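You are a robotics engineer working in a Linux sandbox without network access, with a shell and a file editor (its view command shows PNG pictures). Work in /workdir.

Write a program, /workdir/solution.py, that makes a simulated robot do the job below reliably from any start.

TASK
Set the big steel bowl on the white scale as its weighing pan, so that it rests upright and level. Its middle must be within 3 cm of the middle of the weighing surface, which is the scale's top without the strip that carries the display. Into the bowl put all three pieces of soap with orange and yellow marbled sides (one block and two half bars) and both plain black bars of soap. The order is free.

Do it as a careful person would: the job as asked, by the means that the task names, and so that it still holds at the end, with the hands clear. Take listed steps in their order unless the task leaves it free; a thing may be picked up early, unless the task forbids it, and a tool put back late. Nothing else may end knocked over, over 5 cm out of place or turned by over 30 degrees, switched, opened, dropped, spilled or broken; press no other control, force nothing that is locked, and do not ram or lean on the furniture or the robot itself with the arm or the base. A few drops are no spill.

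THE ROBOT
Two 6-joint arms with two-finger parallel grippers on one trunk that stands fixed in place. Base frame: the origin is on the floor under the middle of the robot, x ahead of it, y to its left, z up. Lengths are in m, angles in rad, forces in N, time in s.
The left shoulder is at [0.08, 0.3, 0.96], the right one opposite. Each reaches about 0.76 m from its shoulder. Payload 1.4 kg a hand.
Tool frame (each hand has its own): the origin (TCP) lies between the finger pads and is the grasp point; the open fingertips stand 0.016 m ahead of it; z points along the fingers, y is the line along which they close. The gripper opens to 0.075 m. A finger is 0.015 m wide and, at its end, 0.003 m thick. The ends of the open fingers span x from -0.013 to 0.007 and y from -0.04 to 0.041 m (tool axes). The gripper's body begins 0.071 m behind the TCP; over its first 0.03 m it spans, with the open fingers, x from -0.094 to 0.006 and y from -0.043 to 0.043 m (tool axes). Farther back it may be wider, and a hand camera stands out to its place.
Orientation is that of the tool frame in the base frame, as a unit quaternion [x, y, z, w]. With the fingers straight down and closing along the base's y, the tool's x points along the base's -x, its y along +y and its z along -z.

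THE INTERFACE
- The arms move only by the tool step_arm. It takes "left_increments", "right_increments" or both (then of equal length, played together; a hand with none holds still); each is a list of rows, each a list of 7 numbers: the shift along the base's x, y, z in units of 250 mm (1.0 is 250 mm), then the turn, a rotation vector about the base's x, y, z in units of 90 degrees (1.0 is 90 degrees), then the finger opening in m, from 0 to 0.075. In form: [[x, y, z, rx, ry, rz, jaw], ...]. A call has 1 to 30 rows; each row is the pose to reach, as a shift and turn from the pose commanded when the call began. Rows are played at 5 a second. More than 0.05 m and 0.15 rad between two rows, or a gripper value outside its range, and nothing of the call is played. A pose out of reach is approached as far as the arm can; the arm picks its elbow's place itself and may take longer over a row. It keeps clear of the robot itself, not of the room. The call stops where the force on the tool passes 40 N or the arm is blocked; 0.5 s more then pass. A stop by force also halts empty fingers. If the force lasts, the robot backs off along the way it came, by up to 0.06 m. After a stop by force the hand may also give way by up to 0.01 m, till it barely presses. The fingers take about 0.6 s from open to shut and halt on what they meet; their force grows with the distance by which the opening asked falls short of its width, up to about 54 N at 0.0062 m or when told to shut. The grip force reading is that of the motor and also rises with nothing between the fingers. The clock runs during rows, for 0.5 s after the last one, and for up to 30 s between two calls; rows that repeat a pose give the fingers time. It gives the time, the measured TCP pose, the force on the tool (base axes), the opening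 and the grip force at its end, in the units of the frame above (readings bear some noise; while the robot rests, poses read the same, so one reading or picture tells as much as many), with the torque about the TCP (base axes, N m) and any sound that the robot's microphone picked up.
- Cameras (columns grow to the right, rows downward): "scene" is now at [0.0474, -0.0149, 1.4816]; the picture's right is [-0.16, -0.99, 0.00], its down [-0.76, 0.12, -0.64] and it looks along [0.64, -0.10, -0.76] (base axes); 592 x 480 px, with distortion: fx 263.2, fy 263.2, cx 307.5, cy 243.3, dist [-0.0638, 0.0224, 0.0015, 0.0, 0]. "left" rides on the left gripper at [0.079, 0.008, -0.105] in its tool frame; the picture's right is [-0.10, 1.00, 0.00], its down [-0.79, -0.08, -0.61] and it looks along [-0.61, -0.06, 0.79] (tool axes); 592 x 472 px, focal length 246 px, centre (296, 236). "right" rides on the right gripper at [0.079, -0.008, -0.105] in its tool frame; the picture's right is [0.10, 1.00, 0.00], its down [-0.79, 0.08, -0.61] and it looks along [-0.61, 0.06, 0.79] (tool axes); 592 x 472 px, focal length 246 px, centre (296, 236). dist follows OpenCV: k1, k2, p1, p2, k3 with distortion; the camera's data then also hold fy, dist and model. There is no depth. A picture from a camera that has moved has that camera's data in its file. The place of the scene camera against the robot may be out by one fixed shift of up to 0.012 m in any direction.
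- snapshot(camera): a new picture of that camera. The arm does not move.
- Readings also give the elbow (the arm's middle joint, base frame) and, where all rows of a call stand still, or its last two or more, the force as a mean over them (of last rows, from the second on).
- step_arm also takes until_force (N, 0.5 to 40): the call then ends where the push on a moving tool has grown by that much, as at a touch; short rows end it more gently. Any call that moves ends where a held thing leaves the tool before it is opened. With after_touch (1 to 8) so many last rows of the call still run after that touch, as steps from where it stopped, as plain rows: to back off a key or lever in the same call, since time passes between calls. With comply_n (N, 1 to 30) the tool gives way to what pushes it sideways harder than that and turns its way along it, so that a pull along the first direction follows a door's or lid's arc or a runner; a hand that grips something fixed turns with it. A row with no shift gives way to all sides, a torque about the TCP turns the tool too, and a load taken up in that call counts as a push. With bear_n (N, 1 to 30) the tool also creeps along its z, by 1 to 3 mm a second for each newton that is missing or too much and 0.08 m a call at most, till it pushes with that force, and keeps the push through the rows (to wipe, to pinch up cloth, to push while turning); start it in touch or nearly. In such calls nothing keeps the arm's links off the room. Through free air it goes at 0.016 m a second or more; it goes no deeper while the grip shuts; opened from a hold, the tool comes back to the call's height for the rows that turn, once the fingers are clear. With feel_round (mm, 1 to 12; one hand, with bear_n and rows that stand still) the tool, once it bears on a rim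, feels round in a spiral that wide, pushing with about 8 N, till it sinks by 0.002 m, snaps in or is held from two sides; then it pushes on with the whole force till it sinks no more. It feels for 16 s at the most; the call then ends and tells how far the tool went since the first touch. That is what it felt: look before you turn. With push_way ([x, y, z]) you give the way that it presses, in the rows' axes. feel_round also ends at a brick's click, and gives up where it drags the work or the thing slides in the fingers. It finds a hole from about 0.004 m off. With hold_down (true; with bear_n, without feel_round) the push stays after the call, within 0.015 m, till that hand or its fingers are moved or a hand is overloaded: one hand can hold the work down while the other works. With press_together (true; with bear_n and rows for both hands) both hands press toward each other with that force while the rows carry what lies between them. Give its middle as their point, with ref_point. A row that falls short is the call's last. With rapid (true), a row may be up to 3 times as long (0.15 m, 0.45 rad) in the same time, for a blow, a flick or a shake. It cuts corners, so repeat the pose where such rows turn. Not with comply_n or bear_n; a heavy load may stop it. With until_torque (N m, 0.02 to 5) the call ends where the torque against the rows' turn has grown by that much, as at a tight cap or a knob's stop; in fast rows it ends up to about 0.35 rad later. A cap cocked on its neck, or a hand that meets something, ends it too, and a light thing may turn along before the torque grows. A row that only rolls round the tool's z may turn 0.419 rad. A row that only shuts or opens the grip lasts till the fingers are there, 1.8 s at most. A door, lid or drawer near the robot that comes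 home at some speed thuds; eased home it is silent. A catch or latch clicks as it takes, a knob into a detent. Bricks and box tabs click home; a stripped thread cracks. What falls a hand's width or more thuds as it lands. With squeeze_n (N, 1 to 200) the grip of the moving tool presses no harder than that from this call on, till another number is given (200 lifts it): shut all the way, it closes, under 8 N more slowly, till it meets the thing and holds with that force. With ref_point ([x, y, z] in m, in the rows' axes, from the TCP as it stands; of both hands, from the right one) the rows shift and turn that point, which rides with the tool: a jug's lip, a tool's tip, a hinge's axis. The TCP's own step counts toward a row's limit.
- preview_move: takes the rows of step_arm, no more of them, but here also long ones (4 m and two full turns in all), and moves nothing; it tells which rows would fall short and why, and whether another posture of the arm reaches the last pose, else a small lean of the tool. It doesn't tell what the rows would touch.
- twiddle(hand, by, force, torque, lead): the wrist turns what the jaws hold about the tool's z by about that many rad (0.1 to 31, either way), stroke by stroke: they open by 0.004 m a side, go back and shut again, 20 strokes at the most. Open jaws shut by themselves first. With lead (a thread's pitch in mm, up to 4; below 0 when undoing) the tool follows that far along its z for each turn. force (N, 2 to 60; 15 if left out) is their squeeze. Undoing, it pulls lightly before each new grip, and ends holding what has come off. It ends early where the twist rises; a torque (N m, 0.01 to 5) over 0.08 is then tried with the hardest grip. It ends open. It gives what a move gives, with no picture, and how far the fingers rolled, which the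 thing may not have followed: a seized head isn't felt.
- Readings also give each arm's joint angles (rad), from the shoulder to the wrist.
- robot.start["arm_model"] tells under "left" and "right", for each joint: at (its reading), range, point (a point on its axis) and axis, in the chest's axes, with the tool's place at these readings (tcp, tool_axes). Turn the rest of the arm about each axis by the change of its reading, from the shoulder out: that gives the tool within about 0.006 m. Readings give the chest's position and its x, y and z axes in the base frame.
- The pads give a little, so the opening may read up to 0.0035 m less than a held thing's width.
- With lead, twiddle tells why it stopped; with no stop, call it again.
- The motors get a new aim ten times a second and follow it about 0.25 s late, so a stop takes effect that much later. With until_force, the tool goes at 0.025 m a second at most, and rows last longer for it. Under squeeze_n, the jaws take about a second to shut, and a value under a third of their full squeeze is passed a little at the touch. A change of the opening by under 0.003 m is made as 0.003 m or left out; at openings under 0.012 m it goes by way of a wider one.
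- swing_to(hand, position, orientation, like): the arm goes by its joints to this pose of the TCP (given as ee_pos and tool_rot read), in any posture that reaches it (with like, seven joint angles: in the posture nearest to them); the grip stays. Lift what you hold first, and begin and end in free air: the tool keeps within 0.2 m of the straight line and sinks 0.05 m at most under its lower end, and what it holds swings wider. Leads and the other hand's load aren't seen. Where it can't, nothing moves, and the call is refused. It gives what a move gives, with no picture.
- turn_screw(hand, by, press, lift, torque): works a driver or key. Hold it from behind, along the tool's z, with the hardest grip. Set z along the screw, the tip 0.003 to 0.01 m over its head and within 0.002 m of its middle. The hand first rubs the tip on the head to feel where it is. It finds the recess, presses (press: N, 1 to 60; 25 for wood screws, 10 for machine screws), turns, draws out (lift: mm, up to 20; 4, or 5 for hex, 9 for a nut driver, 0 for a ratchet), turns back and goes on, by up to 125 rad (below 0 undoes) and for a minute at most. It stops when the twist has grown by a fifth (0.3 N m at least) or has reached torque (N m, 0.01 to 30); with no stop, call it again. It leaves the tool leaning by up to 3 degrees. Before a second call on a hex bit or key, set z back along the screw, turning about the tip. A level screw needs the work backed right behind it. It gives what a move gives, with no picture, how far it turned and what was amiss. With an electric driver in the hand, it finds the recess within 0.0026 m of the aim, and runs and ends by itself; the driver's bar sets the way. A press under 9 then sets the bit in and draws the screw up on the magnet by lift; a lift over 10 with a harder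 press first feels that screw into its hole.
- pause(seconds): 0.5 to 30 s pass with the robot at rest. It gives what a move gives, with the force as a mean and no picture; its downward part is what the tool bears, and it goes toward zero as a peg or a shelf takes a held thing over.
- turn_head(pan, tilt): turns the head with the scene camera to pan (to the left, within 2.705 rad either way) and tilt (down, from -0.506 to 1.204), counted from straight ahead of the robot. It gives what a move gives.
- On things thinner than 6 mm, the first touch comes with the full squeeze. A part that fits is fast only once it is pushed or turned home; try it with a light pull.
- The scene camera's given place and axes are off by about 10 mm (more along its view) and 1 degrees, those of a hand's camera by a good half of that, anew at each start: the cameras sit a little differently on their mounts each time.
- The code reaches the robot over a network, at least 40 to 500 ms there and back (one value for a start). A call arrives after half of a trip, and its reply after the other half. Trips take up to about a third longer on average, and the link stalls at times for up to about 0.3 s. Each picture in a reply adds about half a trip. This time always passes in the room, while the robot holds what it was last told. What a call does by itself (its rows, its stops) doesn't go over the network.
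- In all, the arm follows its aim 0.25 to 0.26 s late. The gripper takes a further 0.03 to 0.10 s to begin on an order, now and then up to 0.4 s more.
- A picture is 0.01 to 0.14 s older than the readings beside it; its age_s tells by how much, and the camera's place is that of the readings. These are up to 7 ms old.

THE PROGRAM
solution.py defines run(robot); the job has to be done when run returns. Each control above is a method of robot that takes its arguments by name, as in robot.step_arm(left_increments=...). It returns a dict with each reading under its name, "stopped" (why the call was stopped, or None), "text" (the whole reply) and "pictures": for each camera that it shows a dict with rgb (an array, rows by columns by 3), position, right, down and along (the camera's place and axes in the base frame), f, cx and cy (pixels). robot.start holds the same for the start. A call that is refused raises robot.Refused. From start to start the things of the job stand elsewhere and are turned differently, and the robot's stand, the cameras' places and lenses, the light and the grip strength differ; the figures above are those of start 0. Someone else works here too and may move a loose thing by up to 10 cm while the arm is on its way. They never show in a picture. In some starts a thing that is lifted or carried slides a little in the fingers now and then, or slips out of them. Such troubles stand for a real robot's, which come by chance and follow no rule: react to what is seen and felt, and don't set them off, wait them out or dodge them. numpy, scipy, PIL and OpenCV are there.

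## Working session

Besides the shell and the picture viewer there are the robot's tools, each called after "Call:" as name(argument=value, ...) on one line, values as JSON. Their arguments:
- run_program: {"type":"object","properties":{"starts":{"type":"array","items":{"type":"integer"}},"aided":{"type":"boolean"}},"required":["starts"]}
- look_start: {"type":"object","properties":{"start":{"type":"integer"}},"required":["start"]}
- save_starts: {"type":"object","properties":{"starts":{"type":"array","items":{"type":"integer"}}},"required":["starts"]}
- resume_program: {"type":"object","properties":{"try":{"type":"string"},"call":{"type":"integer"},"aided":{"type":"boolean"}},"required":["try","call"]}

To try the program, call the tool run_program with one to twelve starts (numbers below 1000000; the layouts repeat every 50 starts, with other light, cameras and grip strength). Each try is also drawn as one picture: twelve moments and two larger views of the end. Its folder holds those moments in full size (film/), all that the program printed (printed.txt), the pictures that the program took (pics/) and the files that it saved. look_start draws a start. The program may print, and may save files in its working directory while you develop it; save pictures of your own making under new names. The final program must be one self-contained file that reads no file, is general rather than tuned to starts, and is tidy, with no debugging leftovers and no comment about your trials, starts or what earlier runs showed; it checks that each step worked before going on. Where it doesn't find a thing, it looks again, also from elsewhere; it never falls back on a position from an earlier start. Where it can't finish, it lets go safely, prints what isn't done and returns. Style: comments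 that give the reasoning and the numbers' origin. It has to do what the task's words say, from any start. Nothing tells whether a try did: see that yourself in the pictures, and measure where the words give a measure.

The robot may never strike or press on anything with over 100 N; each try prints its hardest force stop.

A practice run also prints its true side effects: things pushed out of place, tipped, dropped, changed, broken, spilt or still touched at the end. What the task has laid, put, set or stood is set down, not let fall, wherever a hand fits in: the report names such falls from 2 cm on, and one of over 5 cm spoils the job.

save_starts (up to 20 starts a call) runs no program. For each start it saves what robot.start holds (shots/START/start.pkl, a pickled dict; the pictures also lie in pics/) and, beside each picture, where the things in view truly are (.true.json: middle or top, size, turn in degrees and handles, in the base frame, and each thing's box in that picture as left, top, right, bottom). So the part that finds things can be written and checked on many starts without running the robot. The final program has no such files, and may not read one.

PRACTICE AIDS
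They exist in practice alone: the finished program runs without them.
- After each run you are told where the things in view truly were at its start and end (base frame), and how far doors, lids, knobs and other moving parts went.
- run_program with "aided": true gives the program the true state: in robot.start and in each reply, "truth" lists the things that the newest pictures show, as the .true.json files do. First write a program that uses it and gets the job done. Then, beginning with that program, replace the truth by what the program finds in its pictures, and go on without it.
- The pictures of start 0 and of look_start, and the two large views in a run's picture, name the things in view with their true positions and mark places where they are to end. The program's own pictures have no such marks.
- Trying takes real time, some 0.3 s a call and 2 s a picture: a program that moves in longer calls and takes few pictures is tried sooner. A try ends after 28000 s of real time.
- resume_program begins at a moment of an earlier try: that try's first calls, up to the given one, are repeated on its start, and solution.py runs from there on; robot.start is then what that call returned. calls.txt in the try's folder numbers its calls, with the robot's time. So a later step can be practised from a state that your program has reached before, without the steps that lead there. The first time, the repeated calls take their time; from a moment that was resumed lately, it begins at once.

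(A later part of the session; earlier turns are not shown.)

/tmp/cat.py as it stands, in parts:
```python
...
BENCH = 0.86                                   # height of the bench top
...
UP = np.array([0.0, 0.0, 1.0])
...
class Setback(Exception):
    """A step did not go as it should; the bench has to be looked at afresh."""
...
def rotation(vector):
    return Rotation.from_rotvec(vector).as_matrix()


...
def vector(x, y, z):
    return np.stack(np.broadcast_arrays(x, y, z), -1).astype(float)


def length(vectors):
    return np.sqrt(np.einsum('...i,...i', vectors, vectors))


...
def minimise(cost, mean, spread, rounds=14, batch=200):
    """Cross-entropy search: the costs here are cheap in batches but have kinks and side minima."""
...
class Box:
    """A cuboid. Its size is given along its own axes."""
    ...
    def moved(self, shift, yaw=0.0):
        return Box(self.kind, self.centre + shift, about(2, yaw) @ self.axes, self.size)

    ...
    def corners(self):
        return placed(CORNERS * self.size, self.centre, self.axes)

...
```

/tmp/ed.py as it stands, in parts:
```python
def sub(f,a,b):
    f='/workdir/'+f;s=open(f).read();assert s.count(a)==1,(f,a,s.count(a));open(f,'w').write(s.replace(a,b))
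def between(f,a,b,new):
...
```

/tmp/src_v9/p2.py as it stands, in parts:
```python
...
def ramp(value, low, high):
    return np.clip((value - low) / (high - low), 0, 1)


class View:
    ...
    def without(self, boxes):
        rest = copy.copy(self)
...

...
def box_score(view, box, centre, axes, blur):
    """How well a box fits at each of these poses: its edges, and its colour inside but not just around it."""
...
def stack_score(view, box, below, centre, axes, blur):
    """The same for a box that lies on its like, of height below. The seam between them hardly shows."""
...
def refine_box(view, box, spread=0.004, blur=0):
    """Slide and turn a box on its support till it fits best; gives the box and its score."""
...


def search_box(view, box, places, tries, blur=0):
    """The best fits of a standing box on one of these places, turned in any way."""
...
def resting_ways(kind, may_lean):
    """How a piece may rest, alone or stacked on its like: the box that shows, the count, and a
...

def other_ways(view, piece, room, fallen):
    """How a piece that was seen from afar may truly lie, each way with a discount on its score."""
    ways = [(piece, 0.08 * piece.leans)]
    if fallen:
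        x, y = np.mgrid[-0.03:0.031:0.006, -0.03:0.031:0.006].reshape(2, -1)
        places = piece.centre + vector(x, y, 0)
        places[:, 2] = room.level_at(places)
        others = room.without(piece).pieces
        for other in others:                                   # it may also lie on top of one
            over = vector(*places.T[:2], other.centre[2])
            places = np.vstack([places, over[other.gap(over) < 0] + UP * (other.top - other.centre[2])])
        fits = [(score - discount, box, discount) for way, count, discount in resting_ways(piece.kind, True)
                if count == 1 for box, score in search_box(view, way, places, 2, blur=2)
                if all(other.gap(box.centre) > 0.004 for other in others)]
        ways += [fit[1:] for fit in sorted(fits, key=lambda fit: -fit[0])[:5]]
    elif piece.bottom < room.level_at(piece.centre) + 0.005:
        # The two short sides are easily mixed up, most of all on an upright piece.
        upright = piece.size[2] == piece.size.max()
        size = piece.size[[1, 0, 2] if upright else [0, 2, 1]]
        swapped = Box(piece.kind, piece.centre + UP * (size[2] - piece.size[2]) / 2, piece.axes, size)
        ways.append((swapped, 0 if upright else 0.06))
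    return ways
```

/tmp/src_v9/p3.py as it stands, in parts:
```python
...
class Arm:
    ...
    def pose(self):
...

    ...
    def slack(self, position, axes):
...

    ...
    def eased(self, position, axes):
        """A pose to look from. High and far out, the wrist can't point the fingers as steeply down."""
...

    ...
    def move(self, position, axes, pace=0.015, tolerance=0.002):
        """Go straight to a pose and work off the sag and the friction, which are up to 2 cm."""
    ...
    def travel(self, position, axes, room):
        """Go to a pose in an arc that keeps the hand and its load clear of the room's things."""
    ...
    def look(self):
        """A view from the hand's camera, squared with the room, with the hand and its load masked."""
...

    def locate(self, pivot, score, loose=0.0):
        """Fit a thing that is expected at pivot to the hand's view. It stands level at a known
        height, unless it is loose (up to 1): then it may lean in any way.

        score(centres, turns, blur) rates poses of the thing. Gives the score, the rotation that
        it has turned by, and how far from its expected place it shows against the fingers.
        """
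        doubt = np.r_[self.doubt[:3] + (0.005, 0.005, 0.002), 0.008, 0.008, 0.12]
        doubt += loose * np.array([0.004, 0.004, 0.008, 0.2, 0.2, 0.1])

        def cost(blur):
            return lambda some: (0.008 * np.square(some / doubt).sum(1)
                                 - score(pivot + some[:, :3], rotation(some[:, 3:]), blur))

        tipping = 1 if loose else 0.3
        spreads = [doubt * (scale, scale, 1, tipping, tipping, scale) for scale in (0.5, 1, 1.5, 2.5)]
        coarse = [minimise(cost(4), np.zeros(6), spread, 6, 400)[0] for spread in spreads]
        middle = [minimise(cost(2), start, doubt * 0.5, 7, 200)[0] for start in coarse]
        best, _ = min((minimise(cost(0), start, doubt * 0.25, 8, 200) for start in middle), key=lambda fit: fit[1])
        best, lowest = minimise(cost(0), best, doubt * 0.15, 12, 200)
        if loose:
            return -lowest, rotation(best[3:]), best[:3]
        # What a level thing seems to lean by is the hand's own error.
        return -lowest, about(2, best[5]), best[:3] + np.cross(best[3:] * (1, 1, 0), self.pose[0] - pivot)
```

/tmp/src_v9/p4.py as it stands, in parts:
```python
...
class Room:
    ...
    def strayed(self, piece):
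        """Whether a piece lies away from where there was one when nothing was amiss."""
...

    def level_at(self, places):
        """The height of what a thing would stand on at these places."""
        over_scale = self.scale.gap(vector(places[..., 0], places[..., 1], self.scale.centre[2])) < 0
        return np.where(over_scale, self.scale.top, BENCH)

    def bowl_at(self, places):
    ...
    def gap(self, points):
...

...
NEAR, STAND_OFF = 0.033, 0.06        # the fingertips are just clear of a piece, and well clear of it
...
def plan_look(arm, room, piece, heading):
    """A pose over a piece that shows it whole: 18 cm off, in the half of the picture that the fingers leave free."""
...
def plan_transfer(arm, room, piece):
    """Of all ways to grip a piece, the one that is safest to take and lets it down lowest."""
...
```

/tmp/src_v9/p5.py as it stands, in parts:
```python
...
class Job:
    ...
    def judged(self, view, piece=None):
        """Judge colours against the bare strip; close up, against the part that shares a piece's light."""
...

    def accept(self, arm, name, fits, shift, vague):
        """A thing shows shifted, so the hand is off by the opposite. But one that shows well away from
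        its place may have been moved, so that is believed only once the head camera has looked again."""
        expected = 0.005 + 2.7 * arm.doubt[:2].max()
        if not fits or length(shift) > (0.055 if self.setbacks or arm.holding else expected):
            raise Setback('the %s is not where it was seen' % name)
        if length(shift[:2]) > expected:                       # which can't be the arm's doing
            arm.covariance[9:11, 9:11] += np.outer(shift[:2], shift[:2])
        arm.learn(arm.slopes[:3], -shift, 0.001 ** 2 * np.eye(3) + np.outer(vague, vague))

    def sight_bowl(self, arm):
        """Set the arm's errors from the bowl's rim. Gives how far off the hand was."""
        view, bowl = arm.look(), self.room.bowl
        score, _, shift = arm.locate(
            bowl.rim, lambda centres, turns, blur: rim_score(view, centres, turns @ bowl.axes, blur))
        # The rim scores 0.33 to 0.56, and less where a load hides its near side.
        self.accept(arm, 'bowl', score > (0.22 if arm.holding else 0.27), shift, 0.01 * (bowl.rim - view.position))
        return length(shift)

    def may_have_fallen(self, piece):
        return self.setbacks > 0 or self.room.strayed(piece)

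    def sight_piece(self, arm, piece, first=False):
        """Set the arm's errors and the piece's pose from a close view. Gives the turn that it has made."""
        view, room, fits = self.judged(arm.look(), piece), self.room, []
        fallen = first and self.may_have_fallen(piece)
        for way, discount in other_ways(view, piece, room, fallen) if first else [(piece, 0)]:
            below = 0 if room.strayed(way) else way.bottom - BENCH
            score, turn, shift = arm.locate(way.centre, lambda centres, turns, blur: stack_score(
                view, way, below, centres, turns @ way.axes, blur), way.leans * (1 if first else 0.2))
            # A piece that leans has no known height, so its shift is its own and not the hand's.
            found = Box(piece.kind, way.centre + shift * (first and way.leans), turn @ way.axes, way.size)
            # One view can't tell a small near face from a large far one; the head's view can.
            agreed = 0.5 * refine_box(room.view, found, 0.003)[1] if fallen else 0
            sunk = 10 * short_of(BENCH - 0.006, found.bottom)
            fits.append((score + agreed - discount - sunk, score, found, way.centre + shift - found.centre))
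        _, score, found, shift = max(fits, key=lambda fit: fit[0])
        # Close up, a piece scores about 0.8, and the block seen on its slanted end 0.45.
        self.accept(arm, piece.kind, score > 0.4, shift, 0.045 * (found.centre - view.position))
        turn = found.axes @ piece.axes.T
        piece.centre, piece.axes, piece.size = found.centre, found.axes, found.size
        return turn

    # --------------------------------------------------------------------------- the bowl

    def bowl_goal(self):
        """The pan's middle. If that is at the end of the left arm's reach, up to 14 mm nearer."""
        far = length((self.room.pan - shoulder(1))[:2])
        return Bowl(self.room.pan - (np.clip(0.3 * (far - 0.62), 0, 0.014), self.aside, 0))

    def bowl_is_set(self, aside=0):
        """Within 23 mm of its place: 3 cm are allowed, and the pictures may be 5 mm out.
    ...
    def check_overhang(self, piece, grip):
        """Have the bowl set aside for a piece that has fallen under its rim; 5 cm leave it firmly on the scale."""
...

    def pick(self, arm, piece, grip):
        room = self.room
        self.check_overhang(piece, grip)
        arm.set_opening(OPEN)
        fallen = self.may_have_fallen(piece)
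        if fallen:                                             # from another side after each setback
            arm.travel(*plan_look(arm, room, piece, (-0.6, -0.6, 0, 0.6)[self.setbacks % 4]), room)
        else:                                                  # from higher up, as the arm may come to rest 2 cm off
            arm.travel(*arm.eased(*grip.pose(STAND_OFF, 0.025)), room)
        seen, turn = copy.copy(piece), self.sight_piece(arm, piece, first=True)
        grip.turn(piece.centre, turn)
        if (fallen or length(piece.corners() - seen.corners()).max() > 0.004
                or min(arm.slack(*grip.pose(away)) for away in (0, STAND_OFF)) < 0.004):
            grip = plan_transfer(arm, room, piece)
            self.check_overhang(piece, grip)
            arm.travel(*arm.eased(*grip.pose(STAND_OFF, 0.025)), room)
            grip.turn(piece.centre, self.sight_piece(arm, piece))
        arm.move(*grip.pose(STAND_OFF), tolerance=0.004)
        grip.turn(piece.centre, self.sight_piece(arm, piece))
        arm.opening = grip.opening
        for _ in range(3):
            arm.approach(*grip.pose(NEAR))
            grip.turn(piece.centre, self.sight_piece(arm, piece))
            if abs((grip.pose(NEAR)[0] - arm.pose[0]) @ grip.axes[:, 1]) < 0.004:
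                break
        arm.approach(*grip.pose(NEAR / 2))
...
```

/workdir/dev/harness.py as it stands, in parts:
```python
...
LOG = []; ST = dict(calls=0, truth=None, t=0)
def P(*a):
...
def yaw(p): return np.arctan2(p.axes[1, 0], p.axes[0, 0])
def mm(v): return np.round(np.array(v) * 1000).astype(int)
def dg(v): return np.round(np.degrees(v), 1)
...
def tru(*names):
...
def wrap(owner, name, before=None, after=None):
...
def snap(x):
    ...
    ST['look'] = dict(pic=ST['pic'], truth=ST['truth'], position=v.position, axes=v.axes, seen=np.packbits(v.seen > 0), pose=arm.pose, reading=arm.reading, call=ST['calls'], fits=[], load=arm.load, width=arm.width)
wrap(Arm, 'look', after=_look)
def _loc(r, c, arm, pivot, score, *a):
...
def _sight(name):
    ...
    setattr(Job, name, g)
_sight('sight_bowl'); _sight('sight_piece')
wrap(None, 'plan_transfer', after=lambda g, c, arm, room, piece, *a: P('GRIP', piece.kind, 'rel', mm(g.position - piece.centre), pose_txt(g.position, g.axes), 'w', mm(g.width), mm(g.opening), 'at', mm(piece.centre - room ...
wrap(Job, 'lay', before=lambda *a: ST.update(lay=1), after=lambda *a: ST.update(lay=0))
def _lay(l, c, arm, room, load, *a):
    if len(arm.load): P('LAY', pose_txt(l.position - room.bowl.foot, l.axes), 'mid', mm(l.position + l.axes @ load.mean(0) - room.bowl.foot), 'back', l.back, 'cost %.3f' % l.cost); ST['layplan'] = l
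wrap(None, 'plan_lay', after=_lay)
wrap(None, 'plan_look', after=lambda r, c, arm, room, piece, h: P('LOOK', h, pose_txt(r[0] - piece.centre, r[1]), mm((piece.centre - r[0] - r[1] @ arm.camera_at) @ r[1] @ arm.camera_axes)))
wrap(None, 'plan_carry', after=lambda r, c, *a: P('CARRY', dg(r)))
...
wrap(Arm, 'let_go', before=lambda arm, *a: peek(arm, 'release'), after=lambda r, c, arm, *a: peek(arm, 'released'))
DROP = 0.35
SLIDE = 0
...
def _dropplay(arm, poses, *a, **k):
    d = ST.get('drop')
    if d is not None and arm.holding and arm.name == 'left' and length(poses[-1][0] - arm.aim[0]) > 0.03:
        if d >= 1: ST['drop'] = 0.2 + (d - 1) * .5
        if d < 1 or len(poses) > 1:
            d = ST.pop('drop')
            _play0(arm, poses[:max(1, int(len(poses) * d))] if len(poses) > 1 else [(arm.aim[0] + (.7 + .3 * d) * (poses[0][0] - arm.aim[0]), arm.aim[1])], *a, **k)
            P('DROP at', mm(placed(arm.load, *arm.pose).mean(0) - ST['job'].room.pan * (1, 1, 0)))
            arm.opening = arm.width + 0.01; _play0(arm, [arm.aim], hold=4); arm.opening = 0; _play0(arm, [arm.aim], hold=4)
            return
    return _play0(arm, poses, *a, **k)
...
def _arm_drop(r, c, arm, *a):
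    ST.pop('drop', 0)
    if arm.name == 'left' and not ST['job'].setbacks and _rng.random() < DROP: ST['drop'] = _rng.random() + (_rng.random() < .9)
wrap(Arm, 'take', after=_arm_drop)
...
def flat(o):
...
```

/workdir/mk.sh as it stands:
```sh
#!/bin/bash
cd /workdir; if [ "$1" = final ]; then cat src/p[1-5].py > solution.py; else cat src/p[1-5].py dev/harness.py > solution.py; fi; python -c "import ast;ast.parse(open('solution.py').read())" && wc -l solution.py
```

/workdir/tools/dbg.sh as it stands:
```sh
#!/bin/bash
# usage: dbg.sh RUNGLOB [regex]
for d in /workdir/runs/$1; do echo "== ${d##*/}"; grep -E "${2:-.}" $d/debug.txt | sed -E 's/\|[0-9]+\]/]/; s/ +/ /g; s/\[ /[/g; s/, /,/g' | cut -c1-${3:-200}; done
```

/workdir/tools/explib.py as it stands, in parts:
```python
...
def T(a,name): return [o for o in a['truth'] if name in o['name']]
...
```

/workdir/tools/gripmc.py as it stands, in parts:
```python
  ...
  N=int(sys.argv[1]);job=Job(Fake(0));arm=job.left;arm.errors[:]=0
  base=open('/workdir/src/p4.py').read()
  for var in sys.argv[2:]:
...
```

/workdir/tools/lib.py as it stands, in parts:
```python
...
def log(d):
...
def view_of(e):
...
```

```bash
cd /workdir; python - <<'EOF'
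exec(open('/tmp/ed.py').read())
between('src/p2.py','def other_ways(view, piece, room, fallen):','','''def other_ways(piece, room):
    """How a piece that was seen from afar may truly lie, each way with a discount on its score."""
    if piece.bottom > room.level_at(piece.centre) + 0.005:
        return [(piece, 0)]
    # The two short sides are easily mixed up, most of all on an upright piece.
    upright = piece.size[2] == piece.size.max()
    size = piece.size[[1, 0, 2] if upright else [0, 2, 1]]
    swapped = Box(piece.kind, piece.centre + UP * (size[2] - piece.size[2]) / 2, piece.axes, size)
    return [(piece, 0), (swapped, 0 if upright else 0.06)]


def fit_two_views(views, box):
    """Fit a box to two views from a hand, which may be some mm off against each other. Its lowest
    corner keeps its height, and a level box stays level. Gives it as the last view has it, and its score."""
    doubt = np.array([0.012, 0.012, 0.004, 0.25, 0.25, 0.2, 0.004, 0.004, 0.003])

    def unpack(trials):
        axes = rotation(trials[..., 3:6] * (box.leans, box.leans, 1)) @ box.axes
        return vector(*box.centre[:2], box.bottom + abs(axes[..., 2, :]) @ box.size / 2) + trials[..., :3], axes

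    def cost(blur):
        def rate(trials):
            centres, axes = unpack(trials)
            scores = (box_score(view, box, centres + shift, axes, blur)
                      for view, shift in zip(views, (trials[:, 6:], 0)))
            return 0.008 * np.square(trials / doubt).sum(1) - sum(scores) / 2
        return rate

    best = np.zeros(9)
    for blur, spread in ((4, 0.8), (2, 0.5), (0, 0.25)):
        best, lowest = minimise(cost(blur), best, spread * doubt, 10, 300)
    return Box(box.kind, *unpack(best), box.size), -lowest


def fit_fallen(views, piece, room):
    """How a piece that was seen from afar, and may have fallen in any way, lies in two close views.
    Gives the box, its score, and how far it shows from where the head's view has it."""
    x, y = np.mgrid[-0.03:0.031:0.006, -0.03:0.031:0.006].reshape(2, -1)
    others, sight = room.without(piece), piece.centre - room.view.position
    places = []
    for level in {BENCH, *(other.top for other in others.pieces)}:       # the head's view tells the height poorly
        some = piece.centre + sight * (level - piece.bottom) / sight[2] + vector(x, y, 0)
        places += [place for place in vector(*some.T[:2], others.level_at(some, level)) if place[2] >= level]
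    ways = [(piece, 0.08 * piece.leans)]
    for view in views:
        found = [(score - discount, box, discount) for way, count, discount in resting_ways(piece.kind, True)
                 if count == 1 for box, score in search_box(view, way, np.array(places), 2, blur=2)]
        ways += [fit[1:] for fit in sorted(found, key=lambda fit: -fit[0])[:6]]
    fits = []
    for way, discount in ways:
        box, score = fit_two_views(views, way)
        afar, agreed = refine_box(room.view, box, 0.005)
        fits.append((score + 0.3 * agreed - discount - others.unlikely(afar), afar, score, box.centre - afar.centre))
    return max(fits, key=lambda fit: fit[0])[1:]
''')
sub('src/p4.py','''    def level_at(self, places):
        """The height of what a thing would stand on at these places."""
        over_scale = self.scale.gap(vector(places[..., 0], places[..., 1], self.scale.centre[2])) < 0
        return np.where(over_scale, self.scale.top, BENCH)
''','''    def level_at(self, places, up_to=BENCH):
        """The height of what a thing would stand on at these places. Of the soap, only what is this low counts."""
        level = BENCH
        for thing in [self.scale] + [piece for piece in self.pieces if piece.top <= up_to]:
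            over = thing.gap(vector(places[..., 0], places[..., 1], thing.centre[2])) < 0
            level = np.maximum(level, over * thing.top)
        return level

    def unlikely(self, box):
        """A discount for a box that would lie in another piece, or lean with nothing to lean on."""
        if any(piece.gap(box.centre) < 0.004 for piece in self.pieces):
            return 1
        skin = box.skin()
        raised = skin[skin[:, 2] > box.bottom + 0.012]
        nearest = min(thing(raised).min() for thing in [self.scale.gap, self.bowl.gap, self.stock_gap]
                      + [piece.gap for piece in self.pieces])
        return box.leans * 0.25 * ramp(nearest, 0.008, 0.025)
''')
between('src/p5.py','    def may_have_fallen(self, piece):','    # --------------------------------------------------------------------------- the bowl','''    def sight_piece(self, arm, piece, first=False):
        """Set the arm's errors and the piece's pose from a close view. Gives the turn that it has made."""
        view, room, fits = self.judged(arm.look(), piece), self.room, []
        for way, discount in other_ways(piece, room) if first else [(piece, 0)]:
            below = 0 if room.strayed(way) else way.bottom - BENCH
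            score, turn, shift = arm.locate(way.centre, lambda centres, turns, blur: stack_score(
                view, way, below, centres, turns @ way.axes, blur), way.leans)
            fits.append((score - discount, score, Box(piece.kind, way.centre, turn @ way.axes, way.size), shift))
        _, score, found, shift = max(fits, key=lambda fit: fit[0])
        # Close up, a piece scores about 0.8, and the block seen on its slanted end 0.45.
        self.accept(arm, piece.kind, score > 0.4, shift, 0.045 * (found.centre - view.position))
        turn = found.axes @ piece.axes.T
        piece.centre, piece.axes, piece.size = found.centre, found.axes, found.size
        return turn

    def study(self, arm, piece):
        """Find how a piece lies that may have fallen. One view can't tell a small near face from a
        large far one, so the hand looks from two sides, and from other ones after each setback."""
        views, aside = [], (0, 0, 0.4, -0.4)[self.setbacks % 4]
        for heading in (aside + 0.6, aside - 0.6):
            arm.travel(*plan_look(arm, self.room, piece, heading), self.room)
            views.append(self.judged(arm.look(), piece))
        found, score, shift = fit_fallen(views, piece, self.room)
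        self.accept(arm, piece.kind, score > 0.45, shift, 0.03 * (found.centre - views[-1].position))
        piece.centre, piece.axes, piece.size = found.centre, found.axes, found.size

''')
between('src/p5.py','        fallen = self.may_have_fallen(piece)','        arm.move(*grip.pose(STAND_OFF), tolerance=0.004)','''        fallen, seen = self.setbacks or room.strayed(piece), copy.copy(piece)
        if fallen:
            self.study(arm, piece)
        else:                                                  # from higher up, as the arm may come to rest 2 cm off
            arm.travel(*arm.eased(*grip.pose(STAND_OFF, 0.025)), room)
            turn = self.sight_piece(arm, piece, first=True)
            grip.turn(piece.centre, turn)
        if (fallen or length(piece.corners() - seen.corners()).max() > 0.004
                or min(arm.slack(*grip.pose(away)) for away in (0, STAND_OFF)) < 0.004):
            grip = plan_transfer(arm, room, piece)
            self.check_overhang(piece, grip)
            arm.travel(*arm.eased(*grip.pose(STAND_OFF, 0.025)), room)
            grip.turn(piece.centre, self.sight_piece(arm, piece))
''')
between('src/p3.py','    def locate(self, pivot, score, loose=0.0):','        def cost(blur):','''    def locate(self, pivot, score, loose=False):
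        """Fit a thing that is expected at pivot to the hand's view. It stands level at a known
        height, unless it is loose: then its lean may be some degrees off.

        score(centres, turns, blur) rates poses of the thing. Gives the score, the rotation that
        it has turned by, and how far from its expected place it shows against the fingers.
        """
        doubt = np.r_[self.doubt[:3] + (0.005, 0.005, 0.002), 0.008, 0.008, 0.12]
        doubt += loose * np.array([0.001, 0.001, 0.002, 0.04, 0.04, 0.02])

''')
sub('dev/harness.py',"_sight('sight_bowl'); _sight('sight_piece')","""_sight('sight_bowl'); _sight('sight_piece')
_ff = fit_fallen
def fit_fallen(views, piece, room):
    c = snap((room, piece)); r = _ff(views, piece, room); b = r[0]
    P('STUDY', '%.2f' % r[1], mm(b.centre - room.pan * (1, 1, 0)), 'abs', mm(b.centre), 'size', mm(b.size), 'yaw', int(np.degrees(yaw(b)) % 180), 'tilt', dg(np.arccos(min(1, b.axes[2, 2]))), 'shift', mm(r[2]), 'true', sorted(tru('marbled', 'tar'), key=lambda o: length(np.array(o[1]) / 1000 - b.centre))[:1])
    LOG.append(dict(what='study', looks=ST['looks'][-2:], room=c[0], piece=c[1], call=ST['calls'], found=flat(copy.deepcopy(b)), score=r[1], shift=r[2], truth=ST['truth']))
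    return r""")
sub('dev/harness.py',"wrap(Arm, 'look', after=_look)","wrap(Arm, 'look', after=_look); wrap(Arm, 'look', after=lambda *a: ST.update(looks=ST.get('looks', [])[-1:] + [ST['look']]))")
sub('dev/harness.py',"ST['drop'] = 0.2 + (d - 1) * .5","ST['drop'] = 0.12 + (d - 1) * .4")
sub('dev/harness.py',"(_rng.random() < .9)","(_rng.random() < .8)")
sub('dev/harness.py',"DROP = 0.35","DROP = 0.8")
sub('dev/harness.py',"wrap(None, 'plan_look', after=lambda r, c, arm, room, piece, h: P('LOOK', h,","wrap(None, 'plan_look', after=lambda r, c, arm, room, piece, h: P('LOOK', round(h, 1),")
EOF
./mk.sh
```

```text
1873 solution.py
```

```bash
cd /workdir; python - <<'EOF'
exec(open('/tmp/ed.py').read())
sub('src/p2.py','''        afar, agreed = refine_box(room.view, box, 0.005)
''','''        afar, agreed = refine_box(room.view, box.moved((way.bottom - box.bottom) * UP), 0.005)
''')
between('src/p5.py','    def accept(self, arm, name, fits, shift, vague):','        if length(shift[:2]) > expected:','''    def accept(self, arm, name, fits, shift, vague, confirmed=False):
        """A thing shows shifted, so the hand is off by the opposite. But one that shows well away from
        its place may have been moved, so that is believed only where the place has been confirmed."""
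        expected = 0.005 + 2.7 * arm.doubt[:2].max()
        if not fits or length(shift) > (0.055 if confirmed else expected + 0.004 * self.setbacks):
            raise Setback('the %s is not where it was seen' % name)
''')
sub('src/p5.py','''shift, 0.01 * (bowl.rim - view.position))
''','''shift, 0.01 * (bowl.rim - view.position),
                    confirmed=self.setbacks or arm.holding)
''')
sub('src/p5.py','''shift, 0.03 * (found.centre - views[-1].position))''','''shift, 0.03 * (found.centre - views[-1].position), confirmed=True)''')
EOF
./mk.sh; cat > /tmp/t.py <<'EOF'
exec(open('/workdir/tools/lib.py').read())
L=log('/workdir/runs/035_start101')
S=[e for e in L if e['what']=='survey' and e['call']==93][0]
A=[e for e in L if e['call'] in(96,119) and e['what']=='sight_piece']
room=A[0]['room'];piece=A[0]['piece'];room.view=view_of(S);j=object.__new__(Job);j.room=room;j.judged(room.view)
piece=min(room.pieces,key=lambda p:length(p.centre-piece.centre))
views=[j.judged(view_of(e),piece) for e in A]
t=time.time();b,s,sh=fit_fallen(views,piece,room);print(time.time()-t,b.centre,b.size,np.degrees(np.arccos(b.axes[2,2])),s,sh)
EOF
python /tmp/t.py
```

```text
1874 solution.py
6.587896108627319 [0.48  0.172 0.878] [0.089 0.022 0.037] 0.0 0.6725082265257933 [0.002 0.003 0.001]
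```

Call:
run_program(starts=[107,108,109,110], aided=true)

```text
start 107: the program ran to its end; ended at 687 s after 348 calls; force stops 0; side effects: none; picture: runs/036_start107/film.png
truly, at the start (base frame, m): steel mixing bowl middle [0.534, -0.269, 0.922], turned -89.0 degrees; kitchen scale pan top [0.512, -0.03, 0.878], turned 90.0 degrees; marbled soap half bar middle [0.446, 0.26, 0.916], turned -90.0 degrees; marbled soap half bar middle [0.445, 0.259, 0.879], turned -90.0 degrees; marbled soap bar middle [0.426, 0.399, 0.904], turned -121.0 degrees; tar soap bar middle [0.49, 0.117, 0.9], turned -90.0 degrees; tar soap bar middle [0.486, 0.111, 0.873], turned -90.0 degrees; plain soap bar middle [0.527, 0.291, 0.873], turned -90.0 degrees; plain soap bar middle [0.527, 0.29, 0.9], turned -90.0 degrees; plain soap bar middle [0.529, 0.273, 0.929], turned -90.0 degrees; clay soap bar middle [0.508, 0.414, 0.893], turned -90.0 degrees; clay soap bar middle [0.53, 0.414, 0.893], turned -90.0 degrees; rose soap bar middle [0.552, 0.415, 0.893], turned -90.0 degrees; rose soap bar middle [0.572, 0.414, 0.892], turned -90.0 degrees; sage soap bar middle [0.595, 0.31, 0.893], turned -90.0 degrees; charcoal soap bar middle [0.579, 0.199, 0.893], turned -90.0 degrees
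truly, at the end (base frame, m): steel mixing bowl middle [0.513, -0.029, 0.94], turned -89.0 degrees; marbled soap half bar middle [0.496, -0.021, 0.928], turned 140.0 degrees; marbled soap bar middle [0.517, -0.035, 0.901], turned -125.0 degrees; tar soap bar middle [0.502, -0.024, 0.953], turned -26.0 degrees; tar soap bar middle [0.474, -0.003, 0.979], turned -40.0 degrees; clay soap bar middle [0.508, 0.414, 0.893], turned -90.0 degrees; clay soap bar middle [0.53, 0.414, 0.893], turned -90.0 degrees; rose soap bar middle [0.552, 0.415, 0.893], turned -90.0 degrees; rose soap bar middle [0.572, 0.414, 0.892], turned -90.0 degrees; plain soap bar middle [0.53, 0.274, 0.929], turned -89.0 degrees; plain soap bar middle [0.527, 0.291, 0.9], turned -90.0 degrees; plain soap bar middle [0.527, 0.292, 0.873], turned -90.0 degrees; rose soap bar middle [0.595, 0.414, 0.892], turned -90.0 degrees; rose soap bar middle [0.621, 0.415, 0.893], turned -90.0 degrees; sage soap bar middle [0.595, 0.31, 0.893], turned -90.0 degrees
truly, parts that move: press lever turns from 0 (shut) to 90 (open) degrees: -0 at the start, -0 to -0 on the way, -0 at the end; press ram slides from 0 (shut) to 38 (open) mm: -0 at the start, -0 to -0 on the way, -0 at the end; kitchen scale tare button slides from 0 (shut) to 2 (open) mm: -0 at the start, -0 to -0 on the way, -0 at the end
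Looking again, because the load slipped out of the fingers.
Looking again, because the load slipped out of the fingers.
Looking again, because the load slipped out of the fingers.
The bowl stands on the scale with all five pieces of soap in it.

start 108: the program ran to its end; ended at 781 s after 371 calls; force stops 0; side effects: none; picture: runs/036_start108/film.png
truly, at the start (base frame, m): steel mixing bowl middle [0.547, -0.433, 0.922], turned 89.0 degrees; kitchen scale pan top [0.512, -0.08, 0.878], turned 90.0 degrees; marbled soap half bar middle [0.446, 0.21, 0.916], turned -90.0 degrees; marbled soap half bar middle [0.445, 0.209, 0.879], turned -90.0 degrees; marbled soap bar middle [0.424, 0.32, 0.904], turned -151.0 degrees; tar soap bar middle [0.49, 0.067, 0.9], turned -90.0 degrees; tar soap bar middle [0.486, 0.061, 0.873], turned -90.0 degrees; clay soap bar middle [0.508, 0.364, 0.893], turned -90.0 degrees; plain soap bar middle [0.527, 0.241, 0.873], turned -90.0 degrees; plain soap bar middle [0.527, 0.24, 0.9], turned -90.0 degrees; clay soap bar middle [0.53, 0.364, 0.893], turned -90.0 degrees; plain soap bar middle [0.529, 0.223, 0.929], turned -90.0 degrees; rose soap bar middle [0.552, 0.365, 0.893], turned -90.0 degrees; rose soap bar middle [0.572, 0.364, 0.892], turned -90.0 degrees; sage soap bar middle [0.595, 0.26, 0.893], turned -90.0 degrees; rose soap bar middle [0.595, 0.364, 0.892], turned -90.0 degrees
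truly, at the end (base frame, m): steel mixing bowl middle [0.516, -0.071, 0.94], turned 89.0 degrees; marbled soap half bar middle [0.496, -0.09, 0.904], turned 157.0 degrees; marbled soap half bar middle [0.547, -0.046, 0.913], turned 160.0 degrees; marbled soap bar middle [0.518, -0.065, 0.901], turned -132.0 degrees; tar soap bar middle [0.493, -0.105, 0.935], turned 59.0 degrees; tar soap bar middle [0.544, -0.033, 0.942], turned -45.0 degrees; clay soap bar middle [0.508, 0.364, 0.893], turned -90.0 degrees; clay soap bar middle [0.53, 0.364, 0.893], turned -90.0 degrees; rose soap bar middle [0.552, 0.365, 0.893], turned -90.0 degrees; rose soap bar middle [0.572, 0.364, 0.892], turned -90.0 degrees; rose soap bar middle [0.595, 0.364, 0.892], turned -90.0 degrees; plain soap bar middle [0.529, 0.223, 0.929], turned -90.0 degrees; plain soap bar middle [0.527, 0.24, 0.9], turned -90.0 degrees; rose soap bar middle [0.621, 0.365, 0.893], turned -90.0 degrees; plain soap bar middle [0.527, 0.241, 0.873], turned -90.0 degrees
truly, parts that move: press lever turns from 0 (shut) to 90 (open) degrees: -0 at the start, -0 to -0 on the way, -0 at the end; press ram slides from 0 (shut) to 38 (open) mm: -0 at the start, -0 to -0 on the way, -0 at the end; kitchen scale tare button slides from 0 (shut) to 2 (open) mm: -0 at the start, -0 to -0 on the way, -0 at the end
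Looking again, because the load slipped out of the fingers.
Looking again, because the load slipped out of the fingers.
Looking again, because the load slipped out of the fingers.
Looking again, because the load slipped out of the fingers.
The bowl stands on the scale with all five pieces of soap in it.

start 109: the program ran to its end; ended at 2550 s after 729 calls; force stops 0; side effects: crumb on the floor; crumb on the floor; honey soap on the floor; crumb was pushed out of place; tar soap bar was let fall 4 cm into its place; picture: runs/036_start109/film.png
truly, at the start (base frame, m): steel mixing bowl middle [0.583, -0.382, 0.922], turned 92.0 degrees; kitchen scale pan top [0.562, -0.08, 0.878], turned 90.0 degrees; marbled soap half bar middle [0.496, 0.21, 0.916], turned -90.0 degrees; marbled soap half bar middle [0.495, 0.209, 0.879], turned -90.0 degrees; marbled soap bar middle [0.499, 0.312, 0.904], turned 40.0 degrees; tar soap bar middle [0.54, 0.067, 0.9], turned -90.0 degrees; tar soap bar middle [0.536, 0.061, 0.873], turned -90.0 degrees; clay soap bar middle [0.558, 0.364, 0.893], turned -90.0 degrees; plain soap bar middle [0.577, 0.241, 0.873], turned -90.0 degrees; plain soap bar middle [0.577, 0.24, 0.9], turned -90.0 degrees; clay soap bar middle [0.58, 0.364, 0.893], turned -90.0 degrees; plain soap bar middle [0.579, 0.223, 0.929], turned -90.0 degrees; rose soap bar middle [0.602, 0.365, 0.893], turned -90.0 degrees; rose soap bar middle [0.622, 0.364, 0.892], turned -90.0 degrees; sage soap bar middle [0.645, 0.26, 0.893], turned -90.0 degrees; rose soap bar middle [0.645, 0.364, 0.892], turned -90.0 degrees
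truly, at the end (base frame, m): steel mixing bowl middle [0.557, -0.126, 0.94], turned 93.0 degrees; marbled soap bar middle [0.563, -0.137, 0.928], turned 37.0 degrees; tar soap bar middle [0.533, -0.162, 0.938], turned -50.0 degrees; tar soap bar middle [0.535, -0.077, 0.95], turned -66.0 degrees; clay soap bar middle [0.558, 0.364, 0.893], turned -90.0 degrees; clay soap bar middle [0.58, 0.364, 0.893], turned -90.0 degrees; rose soap bar middle [0.604, 0.365, 0.893], turned -90.0 degrees
truly, parts that move: press lever turns from 0 (shut) to 90 (open) degrees: -0 at the start, -0 to -0 on the way, -0 at the end; press ram slides from 0 (shut) to 38 (open) mm: -0 at the start, -0 to -0 on the way, -0 at the end; kitchen scale tare button slides from 0 (shut) to 2 (open) mm: -0 at the start, -0 to -0 on the way, -0 at the end; desk fan vanes turns from 0 (shut) to 180 (open) degrees: 0 at the start, 0 to 0 on the way, 0 at the end; desk fan speed dial turns from 0 (shut) to 120 (open) degrees: 0 at the start, 0 to 0 on the way, 0 at the end
Looking again, because the load slipped out of the fingers.
Looking again, because the fingers shut to 0 mm instead of 42 mm.
Looking again, because the load slipped out of the fingers.
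Looking again, because the load slipped out of the fingers.
Looking again, because the load slipped out of the fingers.
Looking again, because the marbled half bar is not where it was seen.
Looking again, because the marbled half bar is not where it was seen.
Looking again, because the bowl hangs over the marbled half bar.
Looking again, because the marbled half bar is not where it was seen.
Looking again, because the marbled half bar is not where it was seen.
Looking again, because the marbled half bar is not where it was seen.
Looking again, because no more of the soap is in sight.
Looking again, because the marbled half bar is not where it was seen.
Looking again, because no more of the soap is in sight.
Looking again, because something is in the hand's way.
Not done: the bowl not in the middle of the scale; 1 x marbled half bar not known to be in the bowl.

start 110: the program ran to its end; ended at 858 s after 368 calls; force stops 0; side effects: tar soap was dropped, not set down; marbled soap half bar was let fall 3 cm into its place; tar soap bar was let fall 6 cm into its place; picture: runs/036_start110/film.png
truly, at the start (base frame, m): steel mixing bowl middle [0.68, -0.497, 0.922], turned -86.0 degrees; kitchen scale pan top [0.612, -0.13, 0.878], turned 90.0 degrees; marbled soap half bar middle [0.546, 0.16, 0.916], turned -90.0 degrees; marbled soap half bar middle [0.545, 0.159, 0.879], turned -90.0 degrees; marbled soap bar middle [0.545, 0.328, 0.904], turned -137.0 degrees; tar soap bar middle [0.59, 0.017, 0.9], turned -90.0 degrees; tar soap bar middle [0.586, 0.011, 0.873], turned -90.0 degrees; clay soap bar middle [0.608, 0.314, 0.893], turned -90.0 degrees; clay soap bar middle [0.63, 0.314, 0.893], turned -90.0 degrees; plain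 soap bar middle [0.627, 0.191, 0.873], turned -90.0 degrees; plain soap bar middle [0.627, 0.19, 0.9], turned -90.0 degrees; rose soap bar middle [0.652, 0.315, 0.893], turned -90.0 degrees; plain soap bar middle [0.629, 0.173, 0.929], turned -90.0 degrees; rose soap bar middle [0.672, 0.314, 0.892], turned -90.0 degrees; rose soap bar middle [0.695, 0.314, 0.892], turned -90.0 degrees; sage soap bar middle [0.695, 0.21, 0.893], turned -90.0 degrees
truly, at the end (base frame, m): steel mixing bowl middle [0.604, -0.123, 0.94], turned -43.0 degrees; marbled soap half bar middle [0.616, -0.078, 0.91], turned -166.0 degrees; marbled soap half bar middle [0.602, -0.118, 0.929], turned -29.0 degrees; marbled soap bar middle [0.603, -0.122, 0.898], turned 93.0 degrees; tar soap bar middle [0.596, 0.092, 0.889], turned -66.0 degrees; tar soap bar middle [0.586, 0.011, 0.873], turned -90.0 degrees; clay soap bar middle [0.608, 0.314, 0.893], turned -90.0 degrees; clay soap bar middle [0.63, 0.314, 0.893], turned -90.0 degrees
truly, parts that move: press ram slides from 0 (shut) to 38 (open) mm: -0 at the start, -0 to -0 on the way, -0 at the end; press lever turns from 0 (shut) to 90 (open) degrees: -0 at the start, -0 to -0 on the way, -0 at the end; kitchen scale tare button slides from 0 (shut) to 2 (open) mm: -0 at the start, -0 to -0 on the way, -0 at the end
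Looking again, because the load slipped out of the fingers.
Looking again, because the marbled half bar is not where it was seen.
Looking again, because the load slipped out of the fingers.
Looking again, because the black bar is not where it was seen.
Looking again, because the black bar is not where it was seen.
Looking again, because the black bar is not where it was seen.
Looking again, because the black bar is not where it was seen.
Looking again, because the black bar is not where it was seen.
Looking again, because the black bar is not where it was seen.
Not done: 2 x black bar not known to be in the bowl.
```

```bash
cd /workdir; tools/dbg.sh "036_*" "STUDY|SETBACK|DROP" 170 | grep -v "slipped" | sed -E "s/\['transfer',//; s/\[\[[-0-9,]*\],\[[-0-9,]*\]\]//"
```

```text
== 036_start107
[61] DROP at [-68 430 935]
[106] DROP at [-55 250 987]
[117] STUDY 0.58 [-47 234 878] abs [463 212 878] size [89 22 37] yaw 71 tilt 0.0 shift [2 -2 -1] true [('marbled soap h',[464,205,879],-91.0,0)]
[168] STUDY 0.67 [-59 293 871] abs [451 272 871] size [89 37 22] yaw 53 tilt 0.0 shift [-1 3 -1] true [('marbled soap h',[452,264,871],-126.0,90)]
[180] DROP at [-68 295 899]
[192] STUDY 0.65 [-70 297 871] abs [440 276 871] size [89 37 22] yaw 54 tilt 0.0 shift [-2 3 0] true [('marbled soap h',[441,269,871],-126.0,90)]
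[297] DROP at [-24 187 938]
[308] STUDY 0.93 [-22 188 874] abs [488 167 874] size [88 58 27] yaw 105 tilt 0.0 shift [-1 0 -3] true [('tar soap bar',[486,158,874],-76.0,1)]
== 036_start108
[150] DROP at [-62 281 929]
[162] STUDY 0.88 [-57 276 878] abs [447 207 878] size [89 22 37] yaw 68 tilt 0.0 shift [5 4 -2] true [('marbled soap h',[454,196,879],-92.0,0)]
[227] DROP at [-21 176 1056]
[238] STUDY 0.81 [-53 210 906] abs [451 142 906] size [88 58 27] yaw 98 tilt 82.4 shift [12 0 3] true [('tar soap bar',[457,130,906],-80.0,83)]
[261] STUDY 0.91 [-50 225 906] abs [455 157 906] size [88 27 58] yaw 57 tilt 87.2 shift [14 1 -3] true [('tar soap bar',[460,145,906],72.0,93)]
[315] DROP at [-24 191 933]
[327] STUDY 0.93 [-28 199 874] abs [476 131 874] size [88 58 27] yaw 96 tilt 0.0 shift [13 -1 2] true [('tar soap bar',[481,120,874],-83.0,2)]
== 036_start109
[81] DROP at [-56 279 1029]
[92] STUDY 0.69 [-66 291 916] abs [485 226 916] size [89 22 37] yaw 70 tilt 0.0 shift [1 -1 2] true [('marbled soap h',[494,210,916],-93.0,0)]
[140] STUDY 0.51 [-40 257 878] abs [510 191 878] size [88 42 35] yaw 161 tilt 0.0 shift [-13 1 0] true [('marbled soap h',[495,209,879],-91.0,0)]
[156] SETBACK the fingers shut to 0 mm instead of 42 mm 'pick','take'] 
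[165] STUDY 0.50 [-17 246 881] abs [534 180 881] size [88 35 42] yaw 165 tilt 0.0 shift [2 -2 -2] true [('marbled soap b',[544,165,882],75.0,90)]
[221] STUDY 0.75 [-76 348 878] abs [475 283 878] size [89 22 37] yaw 73 tilt 0.0 shift [1 -2 -1] true [('marbled soap h',[484,266,879],-88.0,0)]
[235] DROP at [-57 331 936]
[246] STUDY 0.88 [-59 332 878] abs [492 266 878] size [89 22 37] yaw 66 tilt 0.0 shift [0 0 1] true [('marbled soap h',[500,249,879],-94.0,0)]
[277] STUDY 0.73 [-20 146 900] abs [531 81 900] size [88 58 27] yaw 90 tilt 0.0 shift [4 0 -2] true [('tar soap bar',[541,65,900],-92.0,0)]
[352] DROP at [-20 216 1019]
[367] STUDY 0.94 [-21 219 874] abs [530 154 874] size [88 58 27] yaw 109 tilt 0.0 shift [0 -2 1] true [('tar soap bar',[537,137,874],-72.0,1)]
[431] STUDY 0.75 [-2 457 880] abs [549 391 880] size [89 37 22] yaw 88 tilt 37.9 shift [2 -6 0] true [('tar soap bar',[538,-23,950],-67.0,45)]
[434] SETBACK the marbled half bar is not where it was seen 'pick','sight_piece','accept'] 
[458] STUDY 0.70 [-3 456 881] abs [548 391 881] size [89 37 22] yaw 87 tilt 36.4 shift [9 -2 -4] true [('tar soap bar',[538,-23,950],-67.0,45)]
[460] SETBACK the marbled half bar is not where it was seen 'pick','sight_piece','accept'] 
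[468] SETBACK the bowl hangs over the marbled half bar 'pick','check_overhang'] 
[560] STUDY 0.71 [-4 456 882] abs [547 390 882] size [89 37 22] yaw 87 tilt 36.8 shift [13 -3 -5] true [('tar soap bar',[535,-77,950],-66.0,45)]
[562] SETBACK the marbled half bar is not where it was seen 'pick','sight_piece','accept'] 
[585] STUDY 0.72 [-3 456 881] abs [548 391 881] size [89 37 22] yaw 87 tilt 36.6 shift [14 -2 -5] true [('tar soap bar',[535,-77,950],-66.0,45)]
[587] SETBACK the marbled half bar is not where it was seen 'pick','sight_piece','accept'] 
[611] STUDY 0.61 [-1 459 878] abs [550 394 878] size [89 22 37] yaw 88 tilt 0.0 shift [14 -8 -2] true [('tar soap bar',[535,-77,950],-66.0,45)]
[613] SETBACK the marbled half bar is not where it was seen 'pick','sight_piece','accept'] 
[639] SETBACK no more of the soap is in sight 'scout'] 
[660] STUDY 0.68 [-3 457 881] abs [548 392 881] size [89 37 22] yaw 87 tilt 35.5 shift [10 -2 -2] true [('tar soap bar',[535,-77,950],-66.0,45)]
[662] SETBACK the marbled half bar is not where it was seen 'pick','sight_piece','accept'] 
[688] SETBACK no more of the soap is in sight 'scout'] 
[709] STUDY 0.61 [-1 459 878] abs [549 393 878] size [89 22 37] yaw 87 tilt 0.0 shift [18 -7 -2] true [('tar soap bar',[535,-77,950],-66.0,45)]
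[727] SETBACK something is in the hand's way 'pick','approach'] 
== 036_start110
[176] DROP at [-53 247 994]
[187] STUDY 0.54 [-151 292 878] abs [433 167 878] size [89 22 37] yaw 88 tilt 0.0 shift [5 -23 -2] true [('marbled soap h',[533,106,871],-77.0,90)]
[189] SETBACK the marbled half bar is not where it was seen 'pick','sight_piece','accept'] 
[199] STUDY 0.57 [-77 239 871] abs [507 114 871] size [89 37 22] yaw 101 tilt 0.0 shift [-7 1 0] true [('marbled soap h',[533,106,871],-77.0,90)]
[266] DROP at [-20 204 956]
[279] STUDY 0.65 [-23 133 874] abs [561 8 874] size [88 58 27] yaw 90 tilt 0.0 shift [-1 7 -2] true [('tar soap bar',[586,11,873],-90.0,0)]
[284] SETBACK the black bar is not where it was seen 'pick','sight_piece','accept'] 
[295] STUDY 0.67 [-23 133 874] abs [561 8 874] size [88 58 27] yaw 89 tilt 0.0 shift [-1 10 -1] true [('tar soap bar',[586,11,873],-90.0,0)]
[300] SETBACK the black bar is not where it was seen 'pick','sight_piece','accept'] 
[311] STUDY 0.61 [-23 133 874] abs [561 8 874] size [88 58 27] yaw 90 tilt 0.0 shift [-1 7 -3] true [('tar soap bar',[586,11,873],-90.0,0)]
[316] SETBACK the black bar is not where it was seen 'pick','sight_piece','accept'] 
[327] STUDY 0.67 [-23 133 874] abs [561 8 874] size [88 58 27] yaw 90 tilt 0.0 shift [-3 4 -1] true [('tar soap bar',[586,11,873],-90.0,0)]
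[332] SETBACK the black bar is not where it was seen 'pick','sight_piece','accept'] 
[343] STUDY 0.67 [-23 133 874] abs [561 8 874] size [88 58 27] yaw 89 tilt 0.0 shift [-3 6 -1] true [('tar soap bar',[586,11,873],-90.0,0)]
[348] SETBACK the black bar is not where it was seen 'pick','sight_piece','accept'] 
[359] STUDY 0.70 [-23 133 874] abs [561 8 874] size [88 58 27] yaw 90 tilt 0.0 shift [-1 8 -2] true [('tar soap bar',[586,11,873],-90.0,0)]
[365] SETBACK the black bar is not where it was seen 'pick','sight_piece','accept'] 
```

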